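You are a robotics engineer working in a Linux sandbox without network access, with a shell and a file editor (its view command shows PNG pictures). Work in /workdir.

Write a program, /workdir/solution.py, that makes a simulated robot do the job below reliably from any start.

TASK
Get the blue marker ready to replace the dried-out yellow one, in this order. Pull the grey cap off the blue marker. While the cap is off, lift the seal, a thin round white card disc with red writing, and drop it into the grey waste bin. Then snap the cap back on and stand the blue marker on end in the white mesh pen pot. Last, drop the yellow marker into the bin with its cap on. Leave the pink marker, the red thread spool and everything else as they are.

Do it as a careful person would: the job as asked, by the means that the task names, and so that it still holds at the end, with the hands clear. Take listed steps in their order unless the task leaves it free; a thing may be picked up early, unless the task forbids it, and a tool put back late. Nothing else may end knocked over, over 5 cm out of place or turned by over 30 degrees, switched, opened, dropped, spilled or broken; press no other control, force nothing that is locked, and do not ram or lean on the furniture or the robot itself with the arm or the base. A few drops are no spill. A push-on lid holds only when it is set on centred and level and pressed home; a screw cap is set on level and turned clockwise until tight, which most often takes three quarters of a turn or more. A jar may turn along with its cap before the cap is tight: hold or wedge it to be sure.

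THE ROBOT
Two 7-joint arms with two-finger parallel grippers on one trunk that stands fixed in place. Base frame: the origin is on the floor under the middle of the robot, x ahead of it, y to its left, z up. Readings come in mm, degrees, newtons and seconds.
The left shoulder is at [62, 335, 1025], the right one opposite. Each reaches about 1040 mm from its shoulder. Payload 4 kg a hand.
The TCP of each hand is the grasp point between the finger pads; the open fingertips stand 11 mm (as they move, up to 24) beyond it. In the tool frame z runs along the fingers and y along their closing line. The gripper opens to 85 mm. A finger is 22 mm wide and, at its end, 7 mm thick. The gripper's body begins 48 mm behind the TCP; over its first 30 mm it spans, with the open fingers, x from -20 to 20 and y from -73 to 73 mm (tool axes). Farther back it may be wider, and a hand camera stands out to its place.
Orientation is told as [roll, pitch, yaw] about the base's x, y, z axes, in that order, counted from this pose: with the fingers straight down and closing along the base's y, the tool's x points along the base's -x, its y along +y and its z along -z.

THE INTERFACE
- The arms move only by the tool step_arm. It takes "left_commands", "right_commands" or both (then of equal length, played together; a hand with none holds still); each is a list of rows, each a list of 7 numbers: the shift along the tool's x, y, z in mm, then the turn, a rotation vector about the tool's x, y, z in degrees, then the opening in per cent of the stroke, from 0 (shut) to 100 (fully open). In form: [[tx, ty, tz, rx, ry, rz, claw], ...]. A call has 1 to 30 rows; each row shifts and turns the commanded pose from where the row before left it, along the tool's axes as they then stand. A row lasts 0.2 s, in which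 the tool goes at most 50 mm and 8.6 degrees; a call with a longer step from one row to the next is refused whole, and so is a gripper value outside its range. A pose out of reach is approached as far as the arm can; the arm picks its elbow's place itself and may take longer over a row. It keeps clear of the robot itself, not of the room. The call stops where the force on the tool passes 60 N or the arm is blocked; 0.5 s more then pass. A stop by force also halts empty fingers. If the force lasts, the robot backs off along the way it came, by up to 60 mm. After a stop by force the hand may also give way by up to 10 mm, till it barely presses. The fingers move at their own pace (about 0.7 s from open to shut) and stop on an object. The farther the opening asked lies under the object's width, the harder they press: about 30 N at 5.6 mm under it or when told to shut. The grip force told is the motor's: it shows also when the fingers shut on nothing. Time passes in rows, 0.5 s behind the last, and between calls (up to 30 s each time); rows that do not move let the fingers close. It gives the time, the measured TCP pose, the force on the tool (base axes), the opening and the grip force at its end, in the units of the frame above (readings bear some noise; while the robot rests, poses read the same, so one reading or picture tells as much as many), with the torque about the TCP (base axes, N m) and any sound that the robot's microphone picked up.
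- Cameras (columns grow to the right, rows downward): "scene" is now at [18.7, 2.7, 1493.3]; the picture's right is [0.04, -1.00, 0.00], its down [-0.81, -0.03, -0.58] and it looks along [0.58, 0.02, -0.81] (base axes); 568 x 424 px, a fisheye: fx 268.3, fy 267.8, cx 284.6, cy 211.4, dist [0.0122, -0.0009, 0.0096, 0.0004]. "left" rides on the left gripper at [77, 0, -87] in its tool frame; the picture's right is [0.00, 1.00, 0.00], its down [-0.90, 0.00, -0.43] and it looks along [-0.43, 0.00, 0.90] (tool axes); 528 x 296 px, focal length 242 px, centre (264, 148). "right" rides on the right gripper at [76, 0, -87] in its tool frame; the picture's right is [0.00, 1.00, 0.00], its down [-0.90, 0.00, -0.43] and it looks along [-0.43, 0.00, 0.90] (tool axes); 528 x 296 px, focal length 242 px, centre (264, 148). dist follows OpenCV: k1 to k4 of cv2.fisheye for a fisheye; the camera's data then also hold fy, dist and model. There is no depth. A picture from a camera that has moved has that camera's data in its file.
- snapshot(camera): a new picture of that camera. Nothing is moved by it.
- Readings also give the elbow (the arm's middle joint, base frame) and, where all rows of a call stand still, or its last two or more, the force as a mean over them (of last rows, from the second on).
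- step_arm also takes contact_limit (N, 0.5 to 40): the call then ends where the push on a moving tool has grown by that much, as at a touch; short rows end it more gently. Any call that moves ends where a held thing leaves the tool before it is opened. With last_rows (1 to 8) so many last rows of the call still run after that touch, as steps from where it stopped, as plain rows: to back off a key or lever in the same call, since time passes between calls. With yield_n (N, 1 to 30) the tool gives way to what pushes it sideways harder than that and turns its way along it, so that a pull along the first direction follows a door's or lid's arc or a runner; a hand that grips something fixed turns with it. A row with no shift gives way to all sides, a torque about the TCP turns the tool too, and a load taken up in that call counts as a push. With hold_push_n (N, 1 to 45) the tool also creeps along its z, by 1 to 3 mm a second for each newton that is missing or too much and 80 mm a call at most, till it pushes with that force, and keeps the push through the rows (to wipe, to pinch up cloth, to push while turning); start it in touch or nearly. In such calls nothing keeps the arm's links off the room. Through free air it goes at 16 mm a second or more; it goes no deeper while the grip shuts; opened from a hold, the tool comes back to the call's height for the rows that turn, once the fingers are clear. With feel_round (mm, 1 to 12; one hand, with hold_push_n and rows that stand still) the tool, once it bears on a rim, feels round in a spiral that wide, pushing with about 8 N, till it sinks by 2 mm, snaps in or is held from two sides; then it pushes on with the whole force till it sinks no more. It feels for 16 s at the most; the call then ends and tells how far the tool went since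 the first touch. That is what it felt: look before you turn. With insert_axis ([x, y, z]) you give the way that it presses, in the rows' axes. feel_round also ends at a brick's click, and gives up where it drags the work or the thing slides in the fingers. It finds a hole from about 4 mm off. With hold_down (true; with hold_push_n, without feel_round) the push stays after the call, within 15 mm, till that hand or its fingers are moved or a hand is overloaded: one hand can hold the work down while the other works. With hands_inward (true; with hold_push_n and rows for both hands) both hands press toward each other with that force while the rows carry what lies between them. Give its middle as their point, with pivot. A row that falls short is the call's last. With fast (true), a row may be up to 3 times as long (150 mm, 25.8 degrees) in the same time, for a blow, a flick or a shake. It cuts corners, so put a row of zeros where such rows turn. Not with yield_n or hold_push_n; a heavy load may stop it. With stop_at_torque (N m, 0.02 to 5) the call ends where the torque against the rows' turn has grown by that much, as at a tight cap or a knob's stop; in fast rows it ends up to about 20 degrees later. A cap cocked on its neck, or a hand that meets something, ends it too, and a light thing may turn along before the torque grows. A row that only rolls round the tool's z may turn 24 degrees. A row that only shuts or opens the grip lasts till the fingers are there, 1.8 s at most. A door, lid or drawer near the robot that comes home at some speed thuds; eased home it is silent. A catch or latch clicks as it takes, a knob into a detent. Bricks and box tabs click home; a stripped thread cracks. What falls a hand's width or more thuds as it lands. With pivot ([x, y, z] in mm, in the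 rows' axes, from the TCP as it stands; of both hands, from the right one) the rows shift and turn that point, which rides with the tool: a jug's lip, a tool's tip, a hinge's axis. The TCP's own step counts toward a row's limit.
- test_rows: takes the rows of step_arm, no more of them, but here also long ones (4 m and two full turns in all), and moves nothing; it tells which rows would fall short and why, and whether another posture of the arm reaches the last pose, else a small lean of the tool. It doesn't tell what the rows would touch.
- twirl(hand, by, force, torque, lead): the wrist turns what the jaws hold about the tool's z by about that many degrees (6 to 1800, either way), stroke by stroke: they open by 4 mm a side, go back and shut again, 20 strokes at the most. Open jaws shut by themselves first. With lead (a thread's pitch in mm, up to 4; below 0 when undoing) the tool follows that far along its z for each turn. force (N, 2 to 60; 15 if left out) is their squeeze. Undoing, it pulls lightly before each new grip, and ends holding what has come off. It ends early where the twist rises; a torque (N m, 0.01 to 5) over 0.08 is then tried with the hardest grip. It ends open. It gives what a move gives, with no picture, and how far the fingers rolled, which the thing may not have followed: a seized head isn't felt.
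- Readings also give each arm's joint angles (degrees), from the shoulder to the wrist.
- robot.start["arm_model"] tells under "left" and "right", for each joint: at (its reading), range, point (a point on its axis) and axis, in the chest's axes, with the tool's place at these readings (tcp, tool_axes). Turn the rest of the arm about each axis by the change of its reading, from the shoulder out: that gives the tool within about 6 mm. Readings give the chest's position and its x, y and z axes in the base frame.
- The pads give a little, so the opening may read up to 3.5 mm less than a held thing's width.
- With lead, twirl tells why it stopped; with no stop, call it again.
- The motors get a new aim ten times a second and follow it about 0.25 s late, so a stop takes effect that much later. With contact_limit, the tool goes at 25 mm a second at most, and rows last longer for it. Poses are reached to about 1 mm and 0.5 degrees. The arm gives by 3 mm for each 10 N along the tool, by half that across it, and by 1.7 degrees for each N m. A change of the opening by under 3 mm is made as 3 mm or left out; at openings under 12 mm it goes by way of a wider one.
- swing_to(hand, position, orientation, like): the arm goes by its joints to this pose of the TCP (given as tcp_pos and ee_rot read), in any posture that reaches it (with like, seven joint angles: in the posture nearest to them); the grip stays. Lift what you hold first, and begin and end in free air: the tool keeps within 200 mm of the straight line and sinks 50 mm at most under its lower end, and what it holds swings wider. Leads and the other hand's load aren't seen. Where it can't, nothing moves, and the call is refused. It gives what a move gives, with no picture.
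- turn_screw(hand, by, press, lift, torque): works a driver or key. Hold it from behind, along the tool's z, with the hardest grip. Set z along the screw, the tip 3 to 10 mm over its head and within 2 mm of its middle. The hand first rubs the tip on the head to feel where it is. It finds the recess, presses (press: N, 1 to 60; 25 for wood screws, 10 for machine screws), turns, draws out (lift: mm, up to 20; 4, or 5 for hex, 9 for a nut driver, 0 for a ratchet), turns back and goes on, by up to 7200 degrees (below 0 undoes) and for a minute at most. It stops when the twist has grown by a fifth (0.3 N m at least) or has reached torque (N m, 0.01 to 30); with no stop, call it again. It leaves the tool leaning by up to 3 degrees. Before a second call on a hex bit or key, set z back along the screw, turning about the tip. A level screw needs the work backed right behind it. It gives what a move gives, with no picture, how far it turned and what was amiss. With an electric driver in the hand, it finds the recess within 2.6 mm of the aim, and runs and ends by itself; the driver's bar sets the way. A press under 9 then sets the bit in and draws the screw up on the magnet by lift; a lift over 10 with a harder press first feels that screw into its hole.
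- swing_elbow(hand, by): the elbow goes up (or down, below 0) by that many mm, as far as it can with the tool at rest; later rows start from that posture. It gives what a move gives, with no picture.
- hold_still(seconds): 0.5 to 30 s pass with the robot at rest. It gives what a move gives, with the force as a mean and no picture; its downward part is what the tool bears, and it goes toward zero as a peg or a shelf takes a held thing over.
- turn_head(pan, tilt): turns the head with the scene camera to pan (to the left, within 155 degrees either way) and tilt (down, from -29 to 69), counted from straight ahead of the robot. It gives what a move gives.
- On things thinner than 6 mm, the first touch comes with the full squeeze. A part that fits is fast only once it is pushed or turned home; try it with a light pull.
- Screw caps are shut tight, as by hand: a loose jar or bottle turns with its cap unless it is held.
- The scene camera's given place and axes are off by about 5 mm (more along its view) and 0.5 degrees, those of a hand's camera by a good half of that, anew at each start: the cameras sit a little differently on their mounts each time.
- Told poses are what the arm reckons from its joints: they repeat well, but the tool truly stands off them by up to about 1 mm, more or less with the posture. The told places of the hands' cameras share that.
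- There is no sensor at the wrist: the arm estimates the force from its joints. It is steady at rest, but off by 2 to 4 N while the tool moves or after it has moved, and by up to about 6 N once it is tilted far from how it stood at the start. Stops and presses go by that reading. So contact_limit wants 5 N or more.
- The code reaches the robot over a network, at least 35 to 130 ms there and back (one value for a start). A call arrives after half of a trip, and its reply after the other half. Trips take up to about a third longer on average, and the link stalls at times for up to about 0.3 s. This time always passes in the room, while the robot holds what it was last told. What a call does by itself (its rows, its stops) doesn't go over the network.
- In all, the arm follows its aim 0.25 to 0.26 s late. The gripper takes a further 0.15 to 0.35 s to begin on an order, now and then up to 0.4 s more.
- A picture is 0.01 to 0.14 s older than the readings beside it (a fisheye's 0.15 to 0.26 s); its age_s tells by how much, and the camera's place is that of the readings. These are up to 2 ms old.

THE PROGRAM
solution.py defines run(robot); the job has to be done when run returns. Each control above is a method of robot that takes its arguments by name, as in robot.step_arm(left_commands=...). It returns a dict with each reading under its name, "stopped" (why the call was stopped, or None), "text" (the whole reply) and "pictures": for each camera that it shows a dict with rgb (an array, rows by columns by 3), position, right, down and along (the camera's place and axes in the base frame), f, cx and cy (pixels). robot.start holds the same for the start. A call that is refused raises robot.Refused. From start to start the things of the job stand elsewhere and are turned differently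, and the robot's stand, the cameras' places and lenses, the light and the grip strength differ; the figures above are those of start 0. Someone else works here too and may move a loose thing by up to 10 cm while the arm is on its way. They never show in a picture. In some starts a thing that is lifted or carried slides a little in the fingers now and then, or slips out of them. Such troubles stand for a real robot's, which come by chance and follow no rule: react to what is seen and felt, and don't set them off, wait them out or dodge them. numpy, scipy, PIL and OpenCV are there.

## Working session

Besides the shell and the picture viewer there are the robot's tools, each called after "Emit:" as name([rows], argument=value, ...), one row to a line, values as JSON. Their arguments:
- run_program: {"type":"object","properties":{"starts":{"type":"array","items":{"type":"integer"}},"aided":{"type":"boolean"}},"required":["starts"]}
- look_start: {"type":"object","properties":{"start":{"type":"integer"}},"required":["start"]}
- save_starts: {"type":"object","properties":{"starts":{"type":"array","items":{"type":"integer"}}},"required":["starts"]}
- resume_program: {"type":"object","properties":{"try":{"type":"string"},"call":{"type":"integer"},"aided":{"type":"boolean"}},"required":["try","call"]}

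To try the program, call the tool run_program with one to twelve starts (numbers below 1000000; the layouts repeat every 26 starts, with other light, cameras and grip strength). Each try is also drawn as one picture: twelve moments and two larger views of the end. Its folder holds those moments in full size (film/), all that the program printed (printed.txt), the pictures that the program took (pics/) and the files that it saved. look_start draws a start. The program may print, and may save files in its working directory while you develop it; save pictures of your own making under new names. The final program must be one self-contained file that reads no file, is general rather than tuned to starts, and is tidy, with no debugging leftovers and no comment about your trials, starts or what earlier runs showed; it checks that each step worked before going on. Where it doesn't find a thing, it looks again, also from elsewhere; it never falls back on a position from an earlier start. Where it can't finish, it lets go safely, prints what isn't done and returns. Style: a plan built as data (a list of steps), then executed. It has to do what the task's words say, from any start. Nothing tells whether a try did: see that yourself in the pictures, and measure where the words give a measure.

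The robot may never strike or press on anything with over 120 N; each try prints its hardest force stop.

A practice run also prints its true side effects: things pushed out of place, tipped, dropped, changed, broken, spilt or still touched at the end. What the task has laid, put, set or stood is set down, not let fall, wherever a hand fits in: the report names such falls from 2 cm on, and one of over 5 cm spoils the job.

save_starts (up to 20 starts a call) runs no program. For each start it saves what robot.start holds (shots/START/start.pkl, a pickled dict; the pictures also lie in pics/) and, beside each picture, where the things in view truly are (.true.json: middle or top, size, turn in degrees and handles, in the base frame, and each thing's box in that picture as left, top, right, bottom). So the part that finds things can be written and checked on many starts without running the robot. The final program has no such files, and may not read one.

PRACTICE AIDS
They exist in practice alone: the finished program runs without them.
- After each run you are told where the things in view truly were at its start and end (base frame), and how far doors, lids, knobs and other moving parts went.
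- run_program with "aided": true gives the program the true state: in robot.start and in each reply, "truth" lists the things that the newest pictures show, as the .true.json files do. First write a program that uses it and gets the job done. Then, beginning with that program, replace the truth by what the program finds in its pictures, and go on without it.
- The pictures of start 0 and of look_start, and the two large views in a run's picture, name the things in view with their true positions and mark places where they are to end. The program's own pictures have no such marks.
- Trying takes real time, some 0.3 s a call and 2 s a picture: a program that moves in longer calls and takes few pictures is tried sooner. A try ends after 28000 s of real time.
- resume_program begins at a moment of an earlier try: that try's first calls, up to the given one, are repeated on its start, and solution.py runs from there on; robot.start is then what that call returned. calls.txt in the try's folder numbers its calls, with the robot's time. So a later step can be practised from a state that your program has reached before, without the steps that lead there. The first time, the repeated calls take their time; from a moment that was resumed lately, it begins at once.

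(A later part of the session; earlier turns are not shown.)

```bash
cd /workdir/dev && cat mk.sh && ./mk.sh && wc -l ../solution.py && awk 'length>120' ../solution.py | head; python3 -m pyflakes ../solution.py 2>&1 | head; ls
```

```text
#!/bin/bash
cd /workdir/dev
cat p_head.py p_vision.py p_motion.py p_job.py > ../solution.py
for f in "$@"; do cat $f >> ../solution.py; done
python -c "import ast;ast.parse(open('../solution.py').read())" && wc -l ../solution.py
1395 ../solution.py
1395 ../solution.py
python3.13: No module named pyflakes
bak
bak2
bak3
bak4
bak5
bak6
bak7
base0.py
base1.py
cam.py
e1.py
e2.py
e3.py
e4.py
f_pinch.py
f_pot.py
f_pre.py
f_seal.py
f_shift.py
f_stuck.py
f_swing.py
kin.py
lg.py
mk.sh
mont.py
p_dev.py
p_head.py
p_job.py
p_motion.py
p_vision.py
s1.py
sm.sh
t1.py
t2.py
t20.py
t21.py
t22.py
t23.py
t3.py
t30.py
t31.py
t32.py
t33.py
t34.py
t35.py
t36.py
t4.py
t40.py
t41.py
t42.py
t43.py
t44.py
t45.py
t46.py
t47.py
t48.py
t49.py
t5.py
t50.py
t51.py
t52.py
t53.py
t6.py
t7.py
t8.py
v1.py
x1.py
x2.py
x3.py
x4.py
x5.py
```

```bash
cd /workdir && sed -n 1,480p solution.py
```

```text
"""Ready the blue marker, bin the seal and the yellow marker.

The left hand holds the blue barrel on the table while the right hand pulls
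the cap off and keeps it. The left hand pinches the seal by its faces and
drops it into the bin, then holds the barrel again for the cap. The right hand
stands the marker in the pot, and the left hand bins the yellow marker.

Lengths are in mm, angles in degrees, places in the robot's base frame.
"""
import itertools
from collections import Counter
from dataclasses import dataclass
from functools import partial

import cv2
import numpy as np
from scipy.ndimage import map_coordinates
from scipy.spatial.transform import Rotation

# The workplace and its things.
NAMES = {"blue": "blue marker", "yellow": "yellow marker", "cap": "cap", "seal": "seal",
         "pot": "pen pot", "bin": "bin"}
TABLE = 760.0
ROD_RADIUS, BARREL_LENGTH, CAP_LENGTH, NIB_LENGTH = 8.0, 104.0, 36.0, 26.0
SEAL_RADIUS, SPOOL_RADIUS, SPOOL_HEIGHT = 25.0, 14.0, 43.0
POT_RADIUS, POT_HEIGHT = 40.0, 98.0
BIN_RADIUS, BIN_FOOT_RADIUS, BIN_HEIGHT = 120.0, 92.0, 270.0
FLOOR_THICKNESS = 4.0
AXIS_HEIGHT, SPOOL_TOP = TABLE + ROD_RADIUS, TABLE + SPOOL_HEIGHT
POT_RIM, BIN_RIM = TABLE + POT_HEIGHT, TABLE + BIN_HEIGHT

# The hand, in its tool frame.
STROKE = 85.0
TIP_REACH, PAD_HALF_WIDTH, PAD_CORNER = 23.5, 11.0, 5.0
MOUNT_AT = np.array([76.3, 0.0, -86.2])
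MOUNT_AXES = np.array([[0, 1, 0], [-0.9027, 0, -0.4303], [-0.4303, 0, 0.9027]]).T
OPEN_PAD_Y, OPEN_PAD_TIP = 42.6, 12.0

# How the hands work.
GRIP_HEIGHT = TABLE + 25.5
LOW_FLIGHT, HIGH_FLIGHT = POT_RIM + 40, BIN_RIM + 100
AJAR, AJAR_AT_SPOOL, AJAR_AT_EDGE = 38.0, 34.0, 44.0
PULL = 50.0
PINCH_DIP, PINCH_GAP = 18.0, 2.5
OVERHANG, DRAG = 18.0, 80.0
REACH_CENTRE, REACH_HALF = np.array([580.0, -50, TABLE]), (260, 640)
WORK_CENTRE, WORK_HALF = np.array([570.0, -170, AXIS_HEIGHT]), (150, 160)

# What the pictures must show.
PURITY = {"blue": 0.5, "yellow": 0.6}
GOOD_FIT, CLOSE_FIT = 0.22, 0.3

UP = np.array([0.0, 0.0, 1.0])
FINGERS_DOWN = np.diag([-1.0, 1.0, -1.0])


class Trouble(Exception):
    """A step did not work out."""


# ---------------------------------------------------------------- geometry

def unit(v):
    return v / np.linalg.norm(v, axis=-1, keepdims=True)


def towards(heading):
    """The level unit vector of a heading (or of each in an array)."""
    a = np.radians(heading)
    return np.stack([np.cos(a), np.sin(a), np.zeros_like(a)], -1)


def heading_of(v):
    return float(np.degrees(np.arctan2(v[1], v[0])))


def wrap(angle):
    return (angle + 180) % 360 - 180


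def at_height(place, z):
    return np.array([place[0], place[1], z], float)


def level_distance(a, b):
    return float(np.hypot(a[0] - b[0], a[1] - b[1]))


def turn_about(axis, angle):
    return Rotation.from_rotvec(np.asarray(axis) * angle, degrees=True).as_matrix()


def tool_axes(heading, dip, roll=0.0):
    """Fingers pointing along a heading, dipped below level; the camera is on top at roll 0."""
    cos, sin = np.cos(np.radians(dip)), np.sin(np.radians(dip))
    z = cos * towards(heading) - sin * UP
    x = sin * towards(heading) + cos * UP
    return np.column_stack([x, np.cross(z, x), z]) @ turn_about(UP, roll)


def climb(score, start, steps, rounds=6, reach=2):
    """Maximise a vectorised score on a grid that gets finer each round."""
    best, steps = np.array(start, float), np.array(steps, float)
    for span in [reach] + [1] * (rounds - 1):
        grid = np.array(list(itertools.product(range(-span, span + 1), repeat=len(best))))
        for _ in range(1 if span > 1 else 4):
            values = score(best + grid * steps)
            move = grid[np.argmax(values)]
            best = best + move * steps
            if not move.any():
                break
        steps = steps / 2
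    return best, float(values.max())


@dataclass(frozen=True)
class Rod:
    """A marker lying on the table: where its coloured barrel ends, and which way the cap points."""
    shoulder: np.ndarray
    heading: float

    @property
    def axis(self):
        return towards(self.heading)

    def at(self, along):
        return self.shoulder + np.multiply.outer(along, self.axis)

    @property
    def middle(self):
        return self.at(-BARREL_LENGTH / 2)

    @property
    def reversed(self):
        return Rod(self.at(-BARREL_LENGTH), wrap(self.heading + 180))

    def offset_from(self, other):
        ends = np.array([0, -BARREL_LENGTH])
        return float(np.linalg.norm(self.at(ends) - other.at(ends), axis=1).max())


# ------------------------------------------------------------------ vision

def pick(image, uv):
    """Grey values of an image at any array of pixel places."""
    flat = uv.reshape(-1, 2)
    values = map_coordinates(image, [flat[:, 1], flat[:, 0]], order=1, mode="nearest")
    return values.reshape(uv.shape[:-1])


class View:
    """A picture, white-balanced, with its camera's place corrected by a mount offset."""

    def __init__(self, picture, offset=(0, 0, 0, 0)):
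        self.picture = picture
        told = np.column_stack([picture["right"], picture["down"], picture["along"]])
        self.origin = picture["position"] + told @ np.array(offset[:3])
        self.axes = told @ turn_about(UP, offset[3])
        self.tool_axes = told @ MOUNT_AXES.T
        self.tcp = picture["position"] - self.tool_axes @ MOUNT_AT
        rgb = picture["rgb"].astype(np.float32)
        top = rgb.max(2)
        pale = (top - rgb.min(2) < 0.25 * top) & (top >= np.median(top))
        white = np.median(rgb[pale], 0) if pale.any() else np.ones(3)
        self.rgb = (rgb * (160 / np.maximum(white, 1))).astype(np.float32)
        self.grey = self.rgb.mean(2)

    def project(self, points):
        p = self.picture
        x, y, z = np.moveaxis((points - self.origin) @ self.axes, -1, 0)
        if p.get("model") == "fisheye":
            radius = np.hypot(x, y) + 1e-9
            angle = np.arctan2(radius, z)
            scale = angle * np.polyval([*p["dist"][::-1], 1], angle ** 2) / radius
        else:
            scale = 1 / np.maximum(z, 1e-3)
        return np.stack([p["cx"] - 0.5 + p["f"] * x * scale,
                         p["cy"] - 0.5 + p.get("fy", p["f"]) * y * scale], -1)

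    def shows(self, uv):
        rows, columns = self.grey.shape
        return ((uv >= 1) & (uv <= [columns - 2, rows - 2])).all(-1)

    def read(self, image, points):
        """Values of an image at points in the room; NaN outside the picture."""
        uv = self.project(points)
        return np.where(self.shows(uv), pick(image, uv), np.nan)

    def pixel_size(self, place):
        return np.linalg.norm(place - self.origin) / self.picture["f"]

    def plan_view(self, image, centre, half, cell):
        """The image as a map of the level plane through centre: values, places, validity."""
        half = np.broadcast_to(half, 2)
        xs, ys = (c + cell * np.arange(-int(h / cell), int(h / cell) + 1) for c, h in zip(centre, half))
        places = np.stack(np.broadcast_arrays(xs[:, None], ys[None], centre[2]), -1)
        uv = self.project(places).astype(np.float32)
        values = cv2.remap(image, uv, None, cv2.INTER_LINEAR, borderMode=cv2.BORDER_REPLICATE)
        return values, places, self.shows(uv)

    def tint(self, colour):
        """How much of a colour each pixel holds; zero on greys, lit or shaded."""
        r, g, b = np.moveaxis(self.rgb, -1, 0)
        return {"blue": np.minimum(b - r, 1.6 * (b - g)),
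                "yellow": np.minimum(r, 1.2 * g) - b,
                "red": r - np.maximum(g, b)}[colour]

    def purity(self, colour):
        return self.tint(colour) / (self.rgb.max(2) + 12)

    def colourfulness(self):
        return np.ptp(self.rgb, axis=2) / (self.rgb.max(2) + 30)


def mount_offset(picture):
    """How a hand camera really sits (shift and roll), from the outline of the open finger pads."""
    side, tip, corner = PAD_HALF_WIDTH, OPEN_PAD_TIP, PAD_CORNER
    edge = [(-side, 0, z, -1, 0, 0, 0, 0, 1) for z in np.linspace(-19, tip - corner - 1, 14)]
    for cos, sin, _ in towards(np.array([20.0, 45, 70])):
        edge.append((corner * (1 - cos) - side, 0, tip - corner * (1 - sin), -cos, 0, sin, sin, 0, cos))
    edge += [(x, 0, tip, 0, 0, 1, 1, 0, 0) for x in np.linspace(corner + 1 - side, side - corner - 1, 8)]
    edge += [(side - 1.5, y, tip - 1.5, 0.6, 0, 0.8, 0, 1, 0) for y in np.linspace(0.8, 6, 8)]
    edge = np.reshape(edge, (-1, 3, 3)) + [[0, OPEN_PAD_Y, 0], [0, 0, 0], [0, 0, 0]]
    point, outward, tangent = np.moveaxis(np.vstack([edge, edge * [1, -1, 1]]), 1, 0)
    point = (point - MOUNT_AT) @ MOUNT_AXES

    def pixel(q):
        return picture["f"] * q[..., :2] / q[..., 2:] + [picture["cx"] - 0.5, picture["cy"] - 0.5]

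    normal = unit(pixel(point + 0.1 * tangent @ MOUNT_AXES) - pixel(point))[:, ::-1] * [1, -1]
    normal *= np.sign(((pixel(point + 0.1 * outward @ MOUNT_AXES) - pixel(point)) * normal).sum(1))[:, None]
    grey = cv2.GaussianBlur(picture["rgb"].astype(np.float32).mean(2), (0, 0), 0.7)

    def score(offsets):
        q = point - offsets[:, None, :3]
        if offsets.shape[1] > 3:
            q[..., :2] += np.radians(offsets[:, None, 3:]) * q[..., 1::-1] * [1, -1]
        inner, outer, beyond = (pick(grey, pixel(q) + k * normal) for k in (-1, 1, 3))
        return np.clip((outer - inner) / (np.maximum(outer, beyond) + 25), -0.1, 1).mean(1)

    rough, _ = climb(score, [0, 0, 0], [0.8, 0.8, 1.5], rounds=2, reach=10)
    offset, quality = climb(score, [*rough, 0], [0.4, 0.4, 0.8, 0.3], rounds=5)
    return offset, quality


def bars(view, image, least, centre, half, bridge):
    """Patches just over the table where an image passes a value, gaps bridged: middle, size, heading, mean."""
    centre = at_height(centre, AXIS_HEIGHT)
    cell = float(np.clip(view.pixel_size(centre), 1, 2))
    values, places, valid = view.plan_view(image, centre, half, cell)
    mask = (valid & (values > least)).astype(np.uint8)
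    mask = cv2.morphologyEx(mask, cv2.MORPH_CLOSE, np.ones((int(bridge / cell) | 1,) * 2, np.uint8))
    _, labels, stats, _ = cv2.connectedComponentsWithStats(mask)
    for label in 1 + np.flatnonzero(stats[1:, cv2.CC_STAT_AREA] * cell ** 2 > 250):
        patch = labels == label
        middle, sides, angle = cv2.minAreaRect(places[patch][:, :2].astype(np.float32))
        heading = angle + (0 if sides[0] > sides[1] else 90)
        yield at_height(middle, AXIS_HEIGHT), max(sides), min(sides), heading, values[patch].mean()


def rod_guesses(view, colour, centre, half):
    """Patches of a colour that could be a marker's barrel, the likeliest first."""
    least = PURITY[colour] - 0.12 * (view.pixel_size(centre) > 1.5)
    found = [(abs(length - BARREL_LENGTH) / 60 + abs(width - 16) / 30 - purity,
              Rod(middle + towards(heading) * BARREL_LENGTH / 2, heading))
             for middle, length, width, heading, purity in bars(view, view.purity(colour), least, centre, half, 10)
             if 35 < length < 135 and width < 32]
    return [rod for _, rod in sorted(found, key=lambda pair: pair[0])]


class Outline:
    """Scores how sharply a colour ends along the outline of a supposed barrel."""
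    STATIONS = np.linspace(-BARREL_LENGTH + 3, -2, 34)

    def __init__(self, view, colour, near):
        self.view, self.step = view, max(view.pixel_size(near), 0.6)
        tint, inside = cv2.GaussianBlur(view.tint(colour), (0, 0), 0.6), view.purity(colour) > PURITY[colour]
        self.tint = tint / (np.percentile(tint[inside], 70) + 10 if inside.any() else 100)

    def edge(self, points, outward):
        inner, outer = (self.view.read(self.tint, points + k * self.step * outward) for k in (-1, 1))
        return np.nan_to_num(inner - outer)

    def flanks(self, shoulders, axes, swell):
        """For each supposed barrel, the edges on its two sides, station by station."""
        line = shoulders[:, None] + axes[:, None] * self.STATIONS[:, None]
        side = unit(np.cross(axes[:, None], line - self.view.origin))
        radius = ROD_RADIUS + np.reshape(swell, (-1, 1, 1))
        return sum(self.edge(line + k * radius * side, k * side) for k in (-1, 1)) / 2


def fit_rod(view, colour, guess, slack=6.0):
    """Fit a lying barrel's flanks and shoulder to the picture. Gives the rod and the fit's quality."""
    outline = Outline(view, colour, guess.middle)

    def flanks(shift, swing, swell=0.0):
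        axes = towards(guess.heading + swing)
        middles = guess.middle + shift[:, None] * towards(guess.heading + 90)
        return outline.flanks(middles + axes * BARREL_LENGTH / 2, axes, swell)

    rough, _ = climb(lambda tries: flanks(*tries.T).mean(1), [0, 0], [slack / 8] * 2, rounds=2, reach=8)
    best, _ = climb(lambda tries: flanks(*tries.T).mean(1), [*rough, 0], [0.3] * 3, rounds=4)
    straightness = np.sort(flanks(*best[:, None])[0])[-10:].mean()
    heading = guess.heading + best[1]
    middle = guess.middle + best[0] * towards(guess.heading + 90)
    rod = Rod(middle + towards(heading) * BARREL_LENGTH / 2, wrap(heading))
    side = unit(np.cross(rod.axis, rod.shoulder - view.origin))
    facing = np.cross(side, rod.axis)
    facing *= np.sign(facing @ (view.origin - rod.shoulder))
    arc = ROD_RADIUS * towards(np.linspace(-50, 50, 9))[:, :2] @ np.array([facing, side])
    (along,), sharpness = climb(lambda tries: outline.edge(rod.at(tries[:, 0])[:, None] + arc, rod.axis).mean(1),
                                [0], [slack / 12], rounds=4, reach=24)
    beyond = np.nan_to_num(view.read(outline.tint, rod.at(along + np.array([6, 9, 12]))[:, None] + arc))
    return Rod(rod.at(along), rod.heading), min(straightness, sharpness - max(beyond.mean(), 0))


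def droop_in_hand(view, colour, pivot, axis):
    """By how much a marker has swung about the pads, from how its barrel tapers in the picture.

    The pivot and the axis, as gripped, are in tool axes. Gives the angle and the fit's quality.
    """
    centre = view.tcp + view.tool_axes @ pivot
    outline = Outline(view, colour, centre)

    def flanks(tries):
        axes = Rotation.from_rotvec(tries[:, :1] * [0, 1, 0], degrees=True).apply(axis) @ view.tool_axes.T
        shoulders = centre - axes * CAP_LENGTH / 2 + tries[:, 1:2] * view.tool_axes[:, 1]
        return outline.flanks(shoulders, axes, tries[:, 2]).mean(1)

    (droop, _, _), quality = climb(flanks, [0, 0, 0], [4, 0.15, 0.15], rounds=4, reach=7)
    return droop, quality


def cap_evidence(view, colour, rod):
    """How much speaks for the cap being at this end: grey beyond the barrel, the label, the felt tip."""
    def strip(image, along, across):
        return view.read(image, rod.at(along)[:, None] + np.outer(across, towards(rod.heading + 90)) + 3 * UP)

    beyond, narrow = np.linspace(9, 32, 12), np.linspace(-4, 4, 7)
    cap, neck = strip(view.grey, beyond, narrow), strip(view.grey, beyond[:4], 0.7 * narrow)
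    sides = [strip(view.grey, beyond, k * np.linspace(14, 28, 5)) for k in (-1, 1)]
    if np.isnan(cap).any() or any(np.isnan(side).all() for side in sides):
        return None
    darker = 1 - min(np.percentile(cap, 70), np.percentile(neck, 70)) / min(np.nanpercentile(s, 70) for s in sides)
    label = 1 - np.nan_to_num(strip(view.purity(colour), np.linspace(-45, -12, 12), narrow)).mean()
    return darker + label + 0.5 * nib_shows(view, colour, rod)


def nib_shows(view, colour, rod):
    """Whether the coloured felt tip is seen, as it is only with the cap off."""
    spots = rod.at(np.linspace(NIB_LENGTH - 6, NIB_LENGTH - 2, 5))[:, None]
    spots = spots + np.linspace(-1.5, 1.5, 5)[:, None] * towards(rod.heading + 90)
    return bool(np.nan_to_num(view.read(view.purity(colour), spots)).max() > 0.3)


def find_rod(colour, view, centre, half):
    """The marker of a colour near a place, seen whole, with its cap end told; or None."""
    for guess in rod_guesses(view, colour, centre, half)[:3]:
        ends = [fit_rod(view, colour, end) for end in (guess, guess.reversed)]
        votes = [cap_evidence(view, colour, rod) for rod, _ in ends]
        length = level_distance(ends[0][0].shoulder, ends[1][0].shoulder)
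        if None not in votes and abs(length - BARREL_LENGTH) < 5 + 2.5 * view.pixel_size(guess.middle):
            rod, quality = ends[int(np.argmax(votes))]
            if quality > GOOD_FIT:
                return rod
    return None


def find_cap(view, centre, half):
    """The loose cap: a mauve grey bar of its size with no barrel at either end. Its mouth is taken to face left."""
    rgb = cv2.GaussianBlur(view.rgb, (0, 0), 0.8)
    mauve = rgb @ np.float32([0.5, -1, 0.5]) / (rgb.mean(2) + 10)
    mauve *= (view.colourfulness() < 0.14) & (np.abs(view.grey - 85) < 45)
    for middle, length, width, heading, hue in bars(view, mauve, 0.024, centre, half, 3):
        heading = heading % 180 - 180
        cap = Rod(middle - towards(heading) * CAP_LENGTH / 2, heading)
        beyond = cap.at(np.array([-12, -9, -6, CAP_LENGTH + 6, CAP_LENGTH + 9, CAP_LENGTH + 12]))
        alone = (view.read(view.colourfulness(), beyond) < 0.25).all()
        if alone and 0.035 < hue < 0.06 and abs(length - CAP_LENGTH - 1) < 7 and abs(width - 15) < 4.5:
            return cap
    return None


def ring_map(view, centre, half, cell, rings):
    """For each place near centre: how well edges run round it at these (radius, height) rings."""
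    total = 1
    for radius, z in rings:
        margin = int(radius / cell) + 3
        blur = max(0.6, 0.5 * view.pixel_size(at_height(centre, z)) / cell)
        image, places, valid = view.plan_view(np.log(view.rgb + 20), at_height(centre, z),
                                              (np.floor(np.divide(half, cell)) + margin + 0.5) * cell, cell)
        image = cv2.GaussianBlur(image, (0, 0), blur)
        image = image + 1.5 * (image - image.mean(2, keepdims=True))
        dx, dy = (g * blur for g in np.gradient(image, axis=(0, 1)))
        weight = valid / ((dx * dx + dy * dy).sum(2) + 0.002)
        gx, gy = np.mgrid[-margin:margin + 1, -margin:margin + 1]
        band = np.exp(-0.5 * ((np.hypot(gx, gy) - radius / cell) / 0.6) ** 2)
        twice = 2 * np.arctan2(gy, gx)
        parts = (((dx * dx - dy * dy).sum(2), np.cos(twice)), (2 * (dx * dy).sum(2), np.sin(twice)))
        score = sum(cv2.filter2D((part * weight).astype(np.float32), -1, band * wave / band.sum())
                    for part, wave in parts)
        seen = cv2.filter2D(valid.astype(np.float32), -1, band / band.sum())
        total = total * np.maximum(score / np.maximum(seen, 0.6), 0)[margin:-margin, margin:-margin]
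    return total ** (1 / len(rings)), places[margin:-margin, margin:-margin]


def best_place(score, places):
    """The top of a score map, to a fraction of a cell, and its height."""
    i, j = np.unravel_index(np.argmax(score), score.shape)
    near = np.s_[max(i - 2, 0):i + 3, max(j - 2, 0):j + 3]
    weight = np.maximum(score[near] - score[i, j] + 0.25 * abs(score[i, j]) + 1e-9, 0)
    return np.tensordot(weight, places[near], 2) / weight.sum(), float(score[i, j])


def disc(centre, radius):
    """Points spread over a level disc."""
    grid = np.mgrid[-1:1:21j, -1:1:21j, 0:1].reshape(3, -1).T
    return centre + radius * grid[np.linalg.norm(grid, axis=1) <= 1]


def circle(centre, radius):
    return centre + radius * towards(np.arange(0, 360, 10))


def roughness(values):
    return np.median(np.abs(np.diff(values))) / np.median(values)


def find_pot(view, centre, half):
    """The pen pot: a rim above a pale round floor."""
    rings = [(POT_RADIUS - 1, POT_RIM), (POT_RADIUS - 1, TABLE + FLOOR_THICKNESS)]
    place, quality = best_place(*ring_map(view, centre, half, 2, rings))
    floor = disc(place, POT_RADIUS - 5)
    pale = (view.read(view.grey, floor) > 80) & (view.read(view.colourfulness(), floor) < 0.2)
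    return place if quality > 0.33 and pale.mean() > 0.6 else None


def find_pot_rim(view, centre, half):
    place, quality = best_place(*ring_map(view, centre, half, 1, [(POT_RADIUS - 1, POT_RIM)]))
    return place if quality > 0.33 else None


def find_bin(view, centre, half):
    """The bin's mouth: a large ring round a plain grey inside."""
    place, quality = best_place(*ring_map(view, centre, half, 3, [(BIN_RADIUS - 2, BIN_RIM)]))
    shade = np.log(view.grey + 10)
    pattern = np.abs(cv2.GaussianBlur(shade, (0, 0), 1.2) - cv2.GaussianBlur(shade, (0, 0), 3))
    inside = np.nan_to_num(view.read(pattern, disc(place, BIN_RADIUS - 25)), nan=1)
    return place if quality > 0.28 and np.median(inside) < 0.05 * quality else None


def find_seal(view, centre, half, fallen=False):
    """The seal: a pale disc of its size on the spool, flat on the table, or propped up on a marker.

    A coarse picture can't tell those apart, so it serves only for a seal that is known to have fallen.
    """
    found = []
    for z in (SPOOL_TOP, TABLE, AXIS_HEIGHT):
        score, places = ring_map(view, centre, half, 1.5, [(SEAL_RADIUS, z)])
        for _ in range(3):
            place, quality = best_place(score, places)
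            coarseness = view.pixel_size(place)
            if on_spool(place):
                least = 0.2 if coarseness < 1.2 and shows_writing(view, place) else 0.42
            else:
                least = np.clip(0.25 * coarseness - 0.13, 0.35, 0.54)
            fine_enough = coarseness < (3.9 if fallen and not on_spool(place) else 2.7)
            if quality > least and fine_enough and looks_like_seal(view, place):
                found.append((quality + 0.08, place) if on_spool(place) else (quality, at_height(place, TABLE)))
            score[np.linalg.norm(places - place, axis=-1) < SEAL_RADIUS] = 0
    return max(found, key=lambda pair: pair[0])[1] if found else None


def on_spool(seal):
    return bool(seal[2] > TABLE + SPOOL_HEIGHT / 2)


def looks_like_seal(view, place):
    """On the spool it shows its writing or the thread; on the table its border is plain and paler than the wood."""
    face, paleness = disc(place, SEAL_RADIUS - 4), view.rgb.min(2)
```

```bash
cd /workdir && sed -n 480,930p solution.py
```

```text
    face, paleness = disc(place, SEAL_RADIUS - 4), view.rgb.min(2)
    red = np.nan_to_num(view.read(view.purity("red"), face))
    if np.percentile(np.nan_to_num(view.read(paleness, face)), 35) < 70 or np.median(red) > 0.15:
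        return False
    if on_spool(place):
        return red.max() > 0.1 or spool_shows(view, place)
    inner, outer = (view.read(paleness, circle(place, SEAL_RADIUS + by)) for by in (-5, 6))
    glaring = roughness(inner) < 0.008 and view.pixel_size(place) < 1.3
    paler = (inner > 1.07 * outer).mean() > (0.35 if glaring else 0.7)
    return paler and roughness(inner) < 0.02 and np.percentile(inner, 80) > 125


def shows_writing(view, place):
    """Whether red strokes are seen there within a plain border."""
    red = np.nan_to_num(view.read(view.purity("red"), disc(place, SEAL_RADIUS - 9)))
    border = view.read(view.rgb.min(2), circle(place, SEAL_RADIUS - 5))
    return np.percentile(red, 92) - np.median(red) > 0.055 and roughness(border) < 0.036


def spool_shows(view, place, slack=0):
    """Whether the red thread is seen from the side under this place of the seal, give or take some slack."""
    across = unit(np.cross(UP, place - view.origin))
    spots = place - np.linspace(22, 32, 5)[:, None, None] * UP + np.linspace(-9, 9, 7)[:, None] * across
    red = np.nan_to_num(view.read(view.purity("red"), np.array([spots + k * slack * across for k in (-1, 0, 1)])))
    return (red > 0.25).mean((1, 2)).max() > 0.8


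def find_table_edge(view, near):
    """How far ahead the table's front edge runs beside a place: where its pale grey top begins."""
    cell, span = 0.5, 50
    pale = np.maximum(view.rgb.min(2) - np.ptp(view.rgb, axis=2), 0)
    values, places, valid = view.plan_view(pale, at_height(near - [110, 0, 0], TABLE), (160, 70), cell)
    profile = np.ma.median(np.ma.array(values, mask=~valid), axis=1).filled(np.nan)

    def rise(width):
        return np.nan_to_num(np.convolve(profile, np.repeat([1, -1], width) / width, "same"))[span:-span]

    rough = np.argmax(rise(span))
    if rise(span)[rough] < 45:
        return None
    close = np.abs(np.arange(len(profile) - 2 * span) - rough) < 8
    return places[span + np.argmax(rise(4) * close), 0, 0] - cell / 2


def lies_in_bin(name, view, bin_place):
    """Whether the yellow marker's colour or the seal's sharp edge shows on the bin's smooth floor."""
    image = np.log(view.grey + 10) if name == "seal" else view.purity(name)
    values, places, valid = view.plan_view(image, at_height(bin_place, TABLE + 8), BIN_RADIUS, 2)
    radius = np.where(valid, np.linalg.norm(places[..., :2] - bin_place[:2], axis=-1), np.inf)
    if name != "seal":
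        return (values[radius < BIN_RADIUS - 10] > PURITY[name] - 0.15).sum() > 80
    edges = cv2.morphologyEx(cv2.GaussianBlur(values, (0, 0), 0.8), cv2.MORPH_GRADIENT, np.ones((3, 3)))
    return (edges[radius < BIN_FOOT_RADIUS - 16] > 0.2).sum() > 40


def stands_in_pot(pot, *views):
    """Whether, from low in the pot up to its rim, there are places that look blue in every picture."""
    spots = np.array([disc(at_height(pot, z), POT_RADIUS - 4) for z in np.linspace(TABLE + 35, POT_RIM - 5, 12)])
    blues = [np.nan_to_num(view.read(cv2.blur(view.purity("blue"), (3, 3)), spots)) for view in views]
    blue = np.min([values - np.median(values, 1, keepdims=True) for values in blues], 0)
    return (blue.max(1) > 0.17).mean() > 0.6


def is_bare(view, spot, rod):
    """Whether the table shows no colour round a spot for a marker, but for that marker itself."""
    along, across = np.arange(-BARREL_LENGTH - 20, CAP_LENGTH + PULL + 30, 5), np.arange(-45, 46, 5)
    points = (spot.at(along)[:, None] + across[:, None] * towards(spot.heading + 90)).reshape(-1, 3)
    own = np.linalg.norm(points[:, None] - rod.at(np.linspace(-BARREL_LENGTH, 0, 10)), axis=2).min(1) < 30
    colourful = view.read(view.colourfulness(), points[~own]) > 0.22
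    return colourful.mean() < 0.01


# ------------------------------------------------------------------ motion

@dataclass(frozen=True)
class Pose:
    """A place of the TCP, with the tool's axes as columns."""
    place: np.ndarray
    axes: np.ndarray

    def shifted(self, by):
        return Pose(self.place + by, self.axes)

    def raised(self, by):
        return self.shifted(by * UP)

    def withdrawn(self, by):
        return self.shifted(-by * self.axes[:, 2])

    def at_least(self, z):
        return self.raised(max(z - self.place[2], 0))

    def aimed_at(self, point):
        """Shifted at its height so that the hand's camera looks at a point."""
        camera, along = self.place + self.axes @ MOUNT_AT, self.axes @ MOUNT_AXES[:, 2]
        return self.shifted(point - camera - along * (point[2] - camera[2]) / along[2])

    def row_to(self, goal):
        turn = Rotation.from_matrix(self.axes.T @ goal.axes).as_rotvec(degrees=True)
        return np.r_[self.axes.T @ (goal.place - self.place), turn]

    def way_through(self, goals, step):
        """This pose and those that lead through the goals, each within a row's reach of the last."""
        way = [self]
        for goal in goals:
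            start, row = way[-1], way[-1].row_to(goal)
            count = int(np.ceil(max(np.linalg.norm(row[:3]) / step, np.linalg.norm(row[3:]) / 8) - 1e-6))
            way += [Pose(start.place + (goal.place - start.place) * k / count,
                         start.axes @ turn_about(row[3:], k / count)) for k in range(1, count + 1)]
        return way


@dataclass(frozen=True)
class Grip:
    """A way to take a lying marker: how far from its shoulder, and how the fingers point."""
    along: float
    turn: float
    dip: float

    def on(self, rod):
        return Pose(at_height(rod.at(self.along), GRIP_HEIGHT), tool_axes(rod.heading + self.turn, self.dip))

    def over(self, rod, along=-45):
        """Higher up, with the camera looking at a point of the marker."""
        return self.on(rod).at_least(LOW_FLIGHT).aimed_at(rod.at(along))

    def in_hand(self, along):
        """Points on the marker's axis, in tool axes."""
        rod = Rod(AXIS_HEIGHT * UP, 0.0)
        return (rod.at(along) - self.on(rod).place) @ self.on(rod).axes


BARREL_GRIP = Grip(-68.5, 0, 55)
CAP_GRIP = Grip(23.5, 180, 55)
CARRY_GRIPS = [Grip(-39 - 0.3 * (90 - dip) * (1 if turn == 0 else -1), turn, dip)
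               for dip in (90, 80, 100, 70, 110, 55, 125, 42) for turn in (0, 180)]

# For each hand: where it rests and looks from, its posture there, and a pose that all ways can pass.
HOME = {"left": Pose(np.array([480.0, 300, 1220]), tool_axes(-160, 90)),
        "right": Pose(np.array([480.0, -400, 1170]), tool_axes(150, 90))}
POSTURE = {"left": [4, 18, 0, 54, 0, 108, 156], "right": [-9, 18, 0, 63, 0, 99, 159]}
HUB = {"left": Pose(np.array([470.0, 0, 1120]), tool_axes(-70, 85)),
       "right": Pose(np.array([500.0, -330, 1050]), tool_axes(70, 85))}


class Hand:
    """One arm with its gripper and camera. It keeps count of the pose it was told."""

    def __init__(self, robot, side, readings):
        self.robot, self.side, self.readings = robot, side, readings
        self.pose, self.opening = self.measured, STROKE
        self.mount, self.mount_quality = np.zeros(4), 0.25
        self.thing, self.load, self.picked_up_at = None, None, None

    @property
    def measured(self):
        turn = Rotation.from_euler("xyz", self.readings[self.side + "_ee_rot"], degrees=True)
        return Pose(np.array(self.readings[self.side + "_tcp_pos"], float), turn.as_matrix() @ FINGERS_DOWN)

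    @property
    def width(self):
        return self.readings[self.side + "_grip_width"]

    @property
    def holding(self):
        """The name of the thing between the fingers, or None."""
        return self.thing if self.width > 0.15 else None

    def commands(self, way):
        rows = [a.row_to(b) for a, b in zip(way, way[1:])] or [np.zeros(6)]
        return [[*map(float, row), 100 * self.opening / STROKE] for row in rows]

    def reaches(self, goals):
        rows = self.commands([self.pose, *goals])
        return "every row is in reach" in self.robot.test_rows(**{self.side + "_commands": rows})["text"]

    def move(self, *goals, step=45, touch=None):
        """Go through poses. Given a touch force, stop at a contact and tell whether there was one."""
        rows = self.commands(self.pose.way_through(goals, step))
        options = {"contact_limit": touch} if touch else {}
        for first in range(0, len(rows), 30):
            reply = self.robot.step_arm(**{self.side + "_commands": rows[first:first + 30]}, **options)
            self.readings.update(reply)
            if reply["stopped"] or "out of reach" in reply["text"]:
                self.pose = self.measured
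                if touch and "as much as was asked" in (reply["stopped"] or ""):
                    return True
                raise Trouble(reply["stopped"] or f"the {self.side} hand falls short")
        self.pose = goals[-1] if goals else self.pose
        return False

    def stroke(self, *goals, force):
        """Go through poses while the fingertips keep pushing with a force, then lift them off."""
        rows = self.commands([self.pose, *goals])
        self.readings.update(self.robot.step_arm(**{self.side + "_commands": rows}, hold_push_n=force))
        self.move(self.pose.withdrawn(40), step=10)
        self.pose = self.measured

    def open(self, opening=STROKE):
        self.opening, self.thing = opening, None
        self.move()

    def shut(self, thing, load):
        """Close the fingers on a thing, whose shape is given as balls (x, y, z, radius) in tool axes."""
        self.opening, self.thing, self.load, self.picked_up_at = 0, thing, load, self.pose
        self.move()

    def pose_at(self, joints):
        """Where the tool would be at these joint angles."""
        model, chest = self.readings["arm_model"][self.side], np.transpose(self.readings["chest axes"])
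        place, axes = np.array(model["tcp"]), np.transpose(model["tool_axes"])
        for point, axis, angle in list(zip(model["point"], model["axis"], joints - model["at"]))[::-1]:
            turn = turn_about(axis, angle)
            place, axes = point + turn @ (place - point), turn @ axes
        return Pose(self.readings["chest position"] + chest @ place, chest @ axes)

    def bend_toward(self, posture):
        """Lead the tool, high up, a stretch of the way that it takes when the joints turn to a posture."""
        joints = np.array(self.readings[self.side + "_joint angles"])
        turn = posture - joints
        stretch = np.linspace(joints, joints + turn * min(50 / np.abs(turn).max(), 1), 8)[1:]
        self.move(*(self.pose_at(angles).at_least(HIGH_FLIGHT) for angles in stretch))

    def swing_home(self):
        """Go home by the joints. A wrist that is bent the wrong way has to be led through straight first."""
        home, posture = HOME[self.side], POSTURE[self.side]
        orientation = Rotation.from_matrix(home.axes @ FINGERS_DOWN).as_euler("xyz", degrees=True)
        for _ in range(8):
            try:
                reply = self.robot.swing_to(hand=self.side, position=home.place.tolist(),
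                                            orientation=orientation.tolist(), like=posture)
            except self.robot.Refused:
                self.bend_toward(posture)
                continue
            self.readings.update(reply)
            self.pose = self.measured if reply["stopped"] else home
            if reply["stopped"]:
                raise Trouble(reply["stopped"])
            return
        raise Trouble(f"the {self.side} arm finds no way home")

    def look(self):
        picture = self.robot.snapshot(camera=self.side)["pictures"][self.side]
        if self.width > STROKE - 1:
            mount, quality = mount_offset(picture)
            if quality > self.mount_quality:
                self.mount, self.mount_quality = mount, quality
        return View(picture, self.mount)

    def balls(self, opening=None):
        """Balls (x, y, z, radius) in tool axes that cover the hand, its wrist and its load."""
        half = (self.opening if opening is None else opening) / 2
        fingers = [(0, k * y, z, r) for k in (-1, 1)
                   for y, z, r in ((half + 4, 10, 12), (half + 9, -15, 15), (half / 4 + 44, -50, 20), (42, -80, 20))]
        wrist = [(0, 0, -z, 46) for z in range(90, 300, 40)]
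        return np.array([*fingers, *wrist, (77, 0, -95, 28), *(self.load if self.holding else [])])

    def aloft(self, pose):
        """A pose, raised where need be till the hand and its load are higher than the pen pot."""
        balls = self.balls()
        return pose.at_least(max(LOW_FLIGHT, POT_RIM + 15 - (balls[:, :3] @ pose.axes[2] - balls[:, 3]).min()))


def clearance(balls, poses, obstacles):
    """The least gap between balls that ride through poses and standing cones (x, y, foot, top radius, top)."""
    centres = np.array([pose.place + balls[:, :3] @ pose.axes.T for pose in poses])[:, :, None]
    x, y, foot, head, top = np.reshape(obstacles, (-1, 5)).T
    share = np.clip((centres[..., 2] - TABLE) / (top - TABLE), 0, 1)
    beside = np.hypot(centres[..., 0] - x, centres[..., 1] - y) - (foot + (head - foot) * share)
    above = centres[..., 2] - top
    gap = np.where(np.maximum(beside, above) > 0, np.hypot(np.maximum(beside, 0), np.maximum(above, 0)),
                   np.maximum(beside, above))
    return float((gap - balls[:, 3:]).min(initial=np.inf))


# ----------------------------------------------------------------- the job

FINDERS = {"blue": partial(find_rod, "blue"), "yellow": partial(find_rod, "yellow"), "cap": find_cap,
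           "seal": find_seal, "pot": find_pot, "bin": find_bin}
LOOKOUTS = {"left": [HOME["left"], Pose(np.array([520.0, 60, 1130]), tool_axes(-90, 85)),
                     Pose(np.array([540.0, -100, 1080]), tool_axes(-90, 70))],
            "right": [HOME["right"], Pose(np.array([520.0, -200, 1080]), tool_axes(90, 80)),
                      Pose(np.array([540.0, -480, 1080]), tool_axes(60, 90))]}
SHOULDERS = {"left": np.array([62.0, 335, 1025]), "right": np.array([62.0, -335, 1025])}


def rod_balls(grip, name):
    along = np.linspace(5 if name == "cap" else 5 - BARREL_LENGTH, CAP_LENGTH - 5, 8)
    return np.c_[grip.in_hand(along), np.full(8, ROD_RADIUS + 1)]


def waiting_pose(rod):
    """Where the right hand keeps the cap that it has pulled off."""
    return CAP_GRIP.on(rod).shifted(PULL * rod.axis)


def pinch_route(seal, support, heading):
    """The way to the seal for almost level fingers: three poses to come before its rim, then those that lead in.

    The lower finger passes beside the spool, or stops short of the table's edge; either reaches as far from the
    seal's middle as the support tells.
    """
    axes, back = tool_axes(heading, PINCH_DIP, 90), -towards(heading)
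    lift, clear = (6 if on_spool(seal) else 13), support + PINCH_GAP
    middle = Pose(seal - lift * axes[:, 1] - TIP_REACH * axes[:, 2], axes)
    ready = middle.shifted((SEAL_RADIUS + 17) * back)
    if on_spool(seal):
        aside = (clear + PAD_HALF_WIDTH) * axes[:, 0]
        entry = [ready.shifted(aside), middle.shifted(aside - 5 * back)]
    else:
        entry = [middle.shifted((clear + abs(heading) / 8) * back / -back[0])]
    return [Pose(ready.place + 5 * back + 70 * UP, tool_axes(heading + 25, 35, 90)),
            ready.shifted(5 * back + 30 * UP), ready, *entry]


def fingertip_pose(place, dip):
    """Shut fingers whose tip rests on a place."""
    axes = tool_axes(-90, dip)
    return Pose(place - axes @ [np.sign(dip - 90) * PAD_HALF_WIDTH, 0, TIP_REACH], axes)


def upright_pose(pot, tail, droop=0.0):
    """The right hand with the marker hanging from it over the pot, its tail at a height."""
    axes = tool_axes(heading_of(pot - SHOULDERS["right"]) + 110, CAP_GRIP.dip + 90 + droop)
    return Pose(at_height(pot, tail + BARREL_LENGTH + CAP_LENGTH / 2) - axes @ CAP_GRIP.in_hand(CAP_LENGTH / 2), axes)


class Job:
    """What is known of the things, and the steps of the job."""

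    def __init__(self, robot):
        self.robot = robot
        readings = dict(robot.start)
        self.left, self.right = Hand(robot, "left", readings), Hand(robot, "right", readings)
        self.known, self.searches = {}, Counter()
        self.seat = None

    # ----- looking

    def overview(self, pan=0):
        self.robot.turn_head(pan=pan, tilt=55)
        return View(self.robot.snapshot(camera="scene")["pictures"]["scene"])

    def look_from(self, hand, pose):
        if hand.pose is pose:
            return hand.look()
        self.travel(hand, pose)
        view = hand.look()
        self.go_home(hand)
        return view

    def search(self, name, view):
        """Search a picture for a thing. A lost cap or seal can only be about where the hands have had it."""
        if name == "cap":
            return find_cap(view, WORK_CENTRE, np.add(WORK_HALF, (40, 100)))
        if name == "seal" and "spool" in self.known:
            return find_seal(view, self.known["spool"] + [-60, 150, 0], (180, 400), fallen=True)
        return FINDERS[name](view, REACH_CENTRE, REACH_HALF)

    def locate(self, name, hand):
        """Where a thing was last seen, or else where a search finds it; each search begins elsewhere."""
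        if name not in self.known:
            looks = [partial(self.look_from, free, pose)
                     for free in (hand, self.other(hand)) if not free.holding for pose in LOOKOUTS[free.side]]
            looks.insert(1, self.overview)
            looks += [partial(self.overview, pan) for pan in (-25, 25)]
            first = self.searches[name] % len(looks)
            self.searches[name] += 1
            found = (self.search(name, look()) for look in looks[first:] + looks[:first])
            place = next((place for place in found if place is not None), None)
            if place is None:
                raise Trouble(f"the {NAMES[name]} is nowhere to be seen")
            self.known[name] = place
        return self.known[name]

    def glance(self, view):
        """Note it if a picture shows that the pot, the bin or the yellow marker has been moved."""
        for name in {"pot", "bin"} & set(self.known):
            place = FINDERS[name](view, self.known[name], 130)
            if place is not None and level_distance(place, self.known[name]) > 22:
                self.known[name] = place
        if "yellow" in self.known and view.pixel_size(self.known["yellow"].middle) < 2:
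            last = self.known["yellow"]
            self.known["yellow"] = find_rod("yellow", view, last.middle, 170) or last

    def sight(self, name, hand, pose_for):
        """Go and look at a round thing from close by, following it if it has moved. Gives the picture."""
        for _ in range(3):
            last = self.locate(name, hand)
            self.travel(hand, pose_for(last))
            view = hand.look()
            place = FINDERS[name](view, self.known.pop(name), 130)
            if place is not None:
                self.known[name] = place
                if np.linalg.norm(place - last) < 25:
                    return view
        raise Trouble(f"the {NAMES[name]} is not where it was")

    def watch(self, name, hand, whole=False):
        """Look at a lying marker or cap from close by and note where it is now. Gives the picture."""
        view, last = hand.look(), self.known.pop(name)
        rod, quality = (None, 0) if name == "cap" else fit_rod(view, name, last)
        if whole or quality < CLOSE_FIT:
            rod = FINDERS[name](view, last.middle, 170) or (rod if quality > CLOSE_FIT else None)
        if rod is None:
            raise Trouble(f"the {NAMES[name]} is not where it was")
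        self.known[name] = rod
        if rod.offset_from(last) > 30:
            raise Trouble(f"the {NAMES[name]} has been moved")
        return view

    # ----- getting about

    def other(self, hand):
        return self.right if hand is self.left else self.left

    def obstacles(self, but=()):
        shapes = {"pot": (POT_RADIUS, POT_RADIUS, POT_RIM), "bin": (BIN_FOOT_RADIUS, BIN_RADIUS, BIN_RIM),
                  "spool": (SPOOL_RADIUS, SPOOL_RADIUS, SPOOL_TOP)}
        if on_spool(self.known.get("seal", 0 * UP)):
            shapes["seal"] = (SEAL_RADIUS, SEAL_RADIUS, SPOOL_TOP)
        cones = [(*self.known[name][:2], *shapes[name]) for name in shapes if name in self.known and name not in but]
        for name in {"blue", "yellow"} & set(self.known) - set(but):
            axis = self.known[name].at(np.linspace(ROD_RADIUS - BARREL_LENGTH, CAP_LENGTH - ROD_RADIUS, 10))
            cones += [(x, y, ROD_RADIUS, ROD_RADIUS, AXIS_HEIGHT + ROD_RADIUS) for x, y, _ in axis]
        return cones

    def choose(self, hand, options, route_of, room_of, ample=20):
        """The first option that leaves ample room and is in reach; else the roomiest in reach."""
        rooms = [min(room_of(option), ample) for option in options]
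        for index in np.argsort(np.negative(rooms), kind="stable"):
            if rooms[index] > 0 and hand.reaches(route_of(options[index])):
                return options[index]
        raise Trouble(f"the {hand.side} hand finds no clear way")

    def travel(self, hand, goal):
        """Rise, go over the things and come down at a pose in free air."""
        risen, above, hub = hand.aloft(hand.pose), hand.aloft(goal), HUB[hand.side]
        routes = [[risen, above, goal], [risen, Pose(at_height(risen.place, above.place[2]), above.axes), above, goal],
                  [risen, hub, above, goal], [risen.at_least(HIGH_FLIGHT), hub, above, goal],
                  [risen, hub, above.at_least(BIN_RIM), goal]]
        cramped = min(clearance(hand.balls(), [risen], self.obstacles()), 0)

        def room(route):
            return clearance(hand.balls(), risen.way_through(route, 20)[1:] or [goal], self.obstacles()) - cramped

        try:
            route = self.choose(hand, routes, lambda route: route, room)
        except Trouble:
            if hand.pose is HOME[hand.side]:
                raise
```

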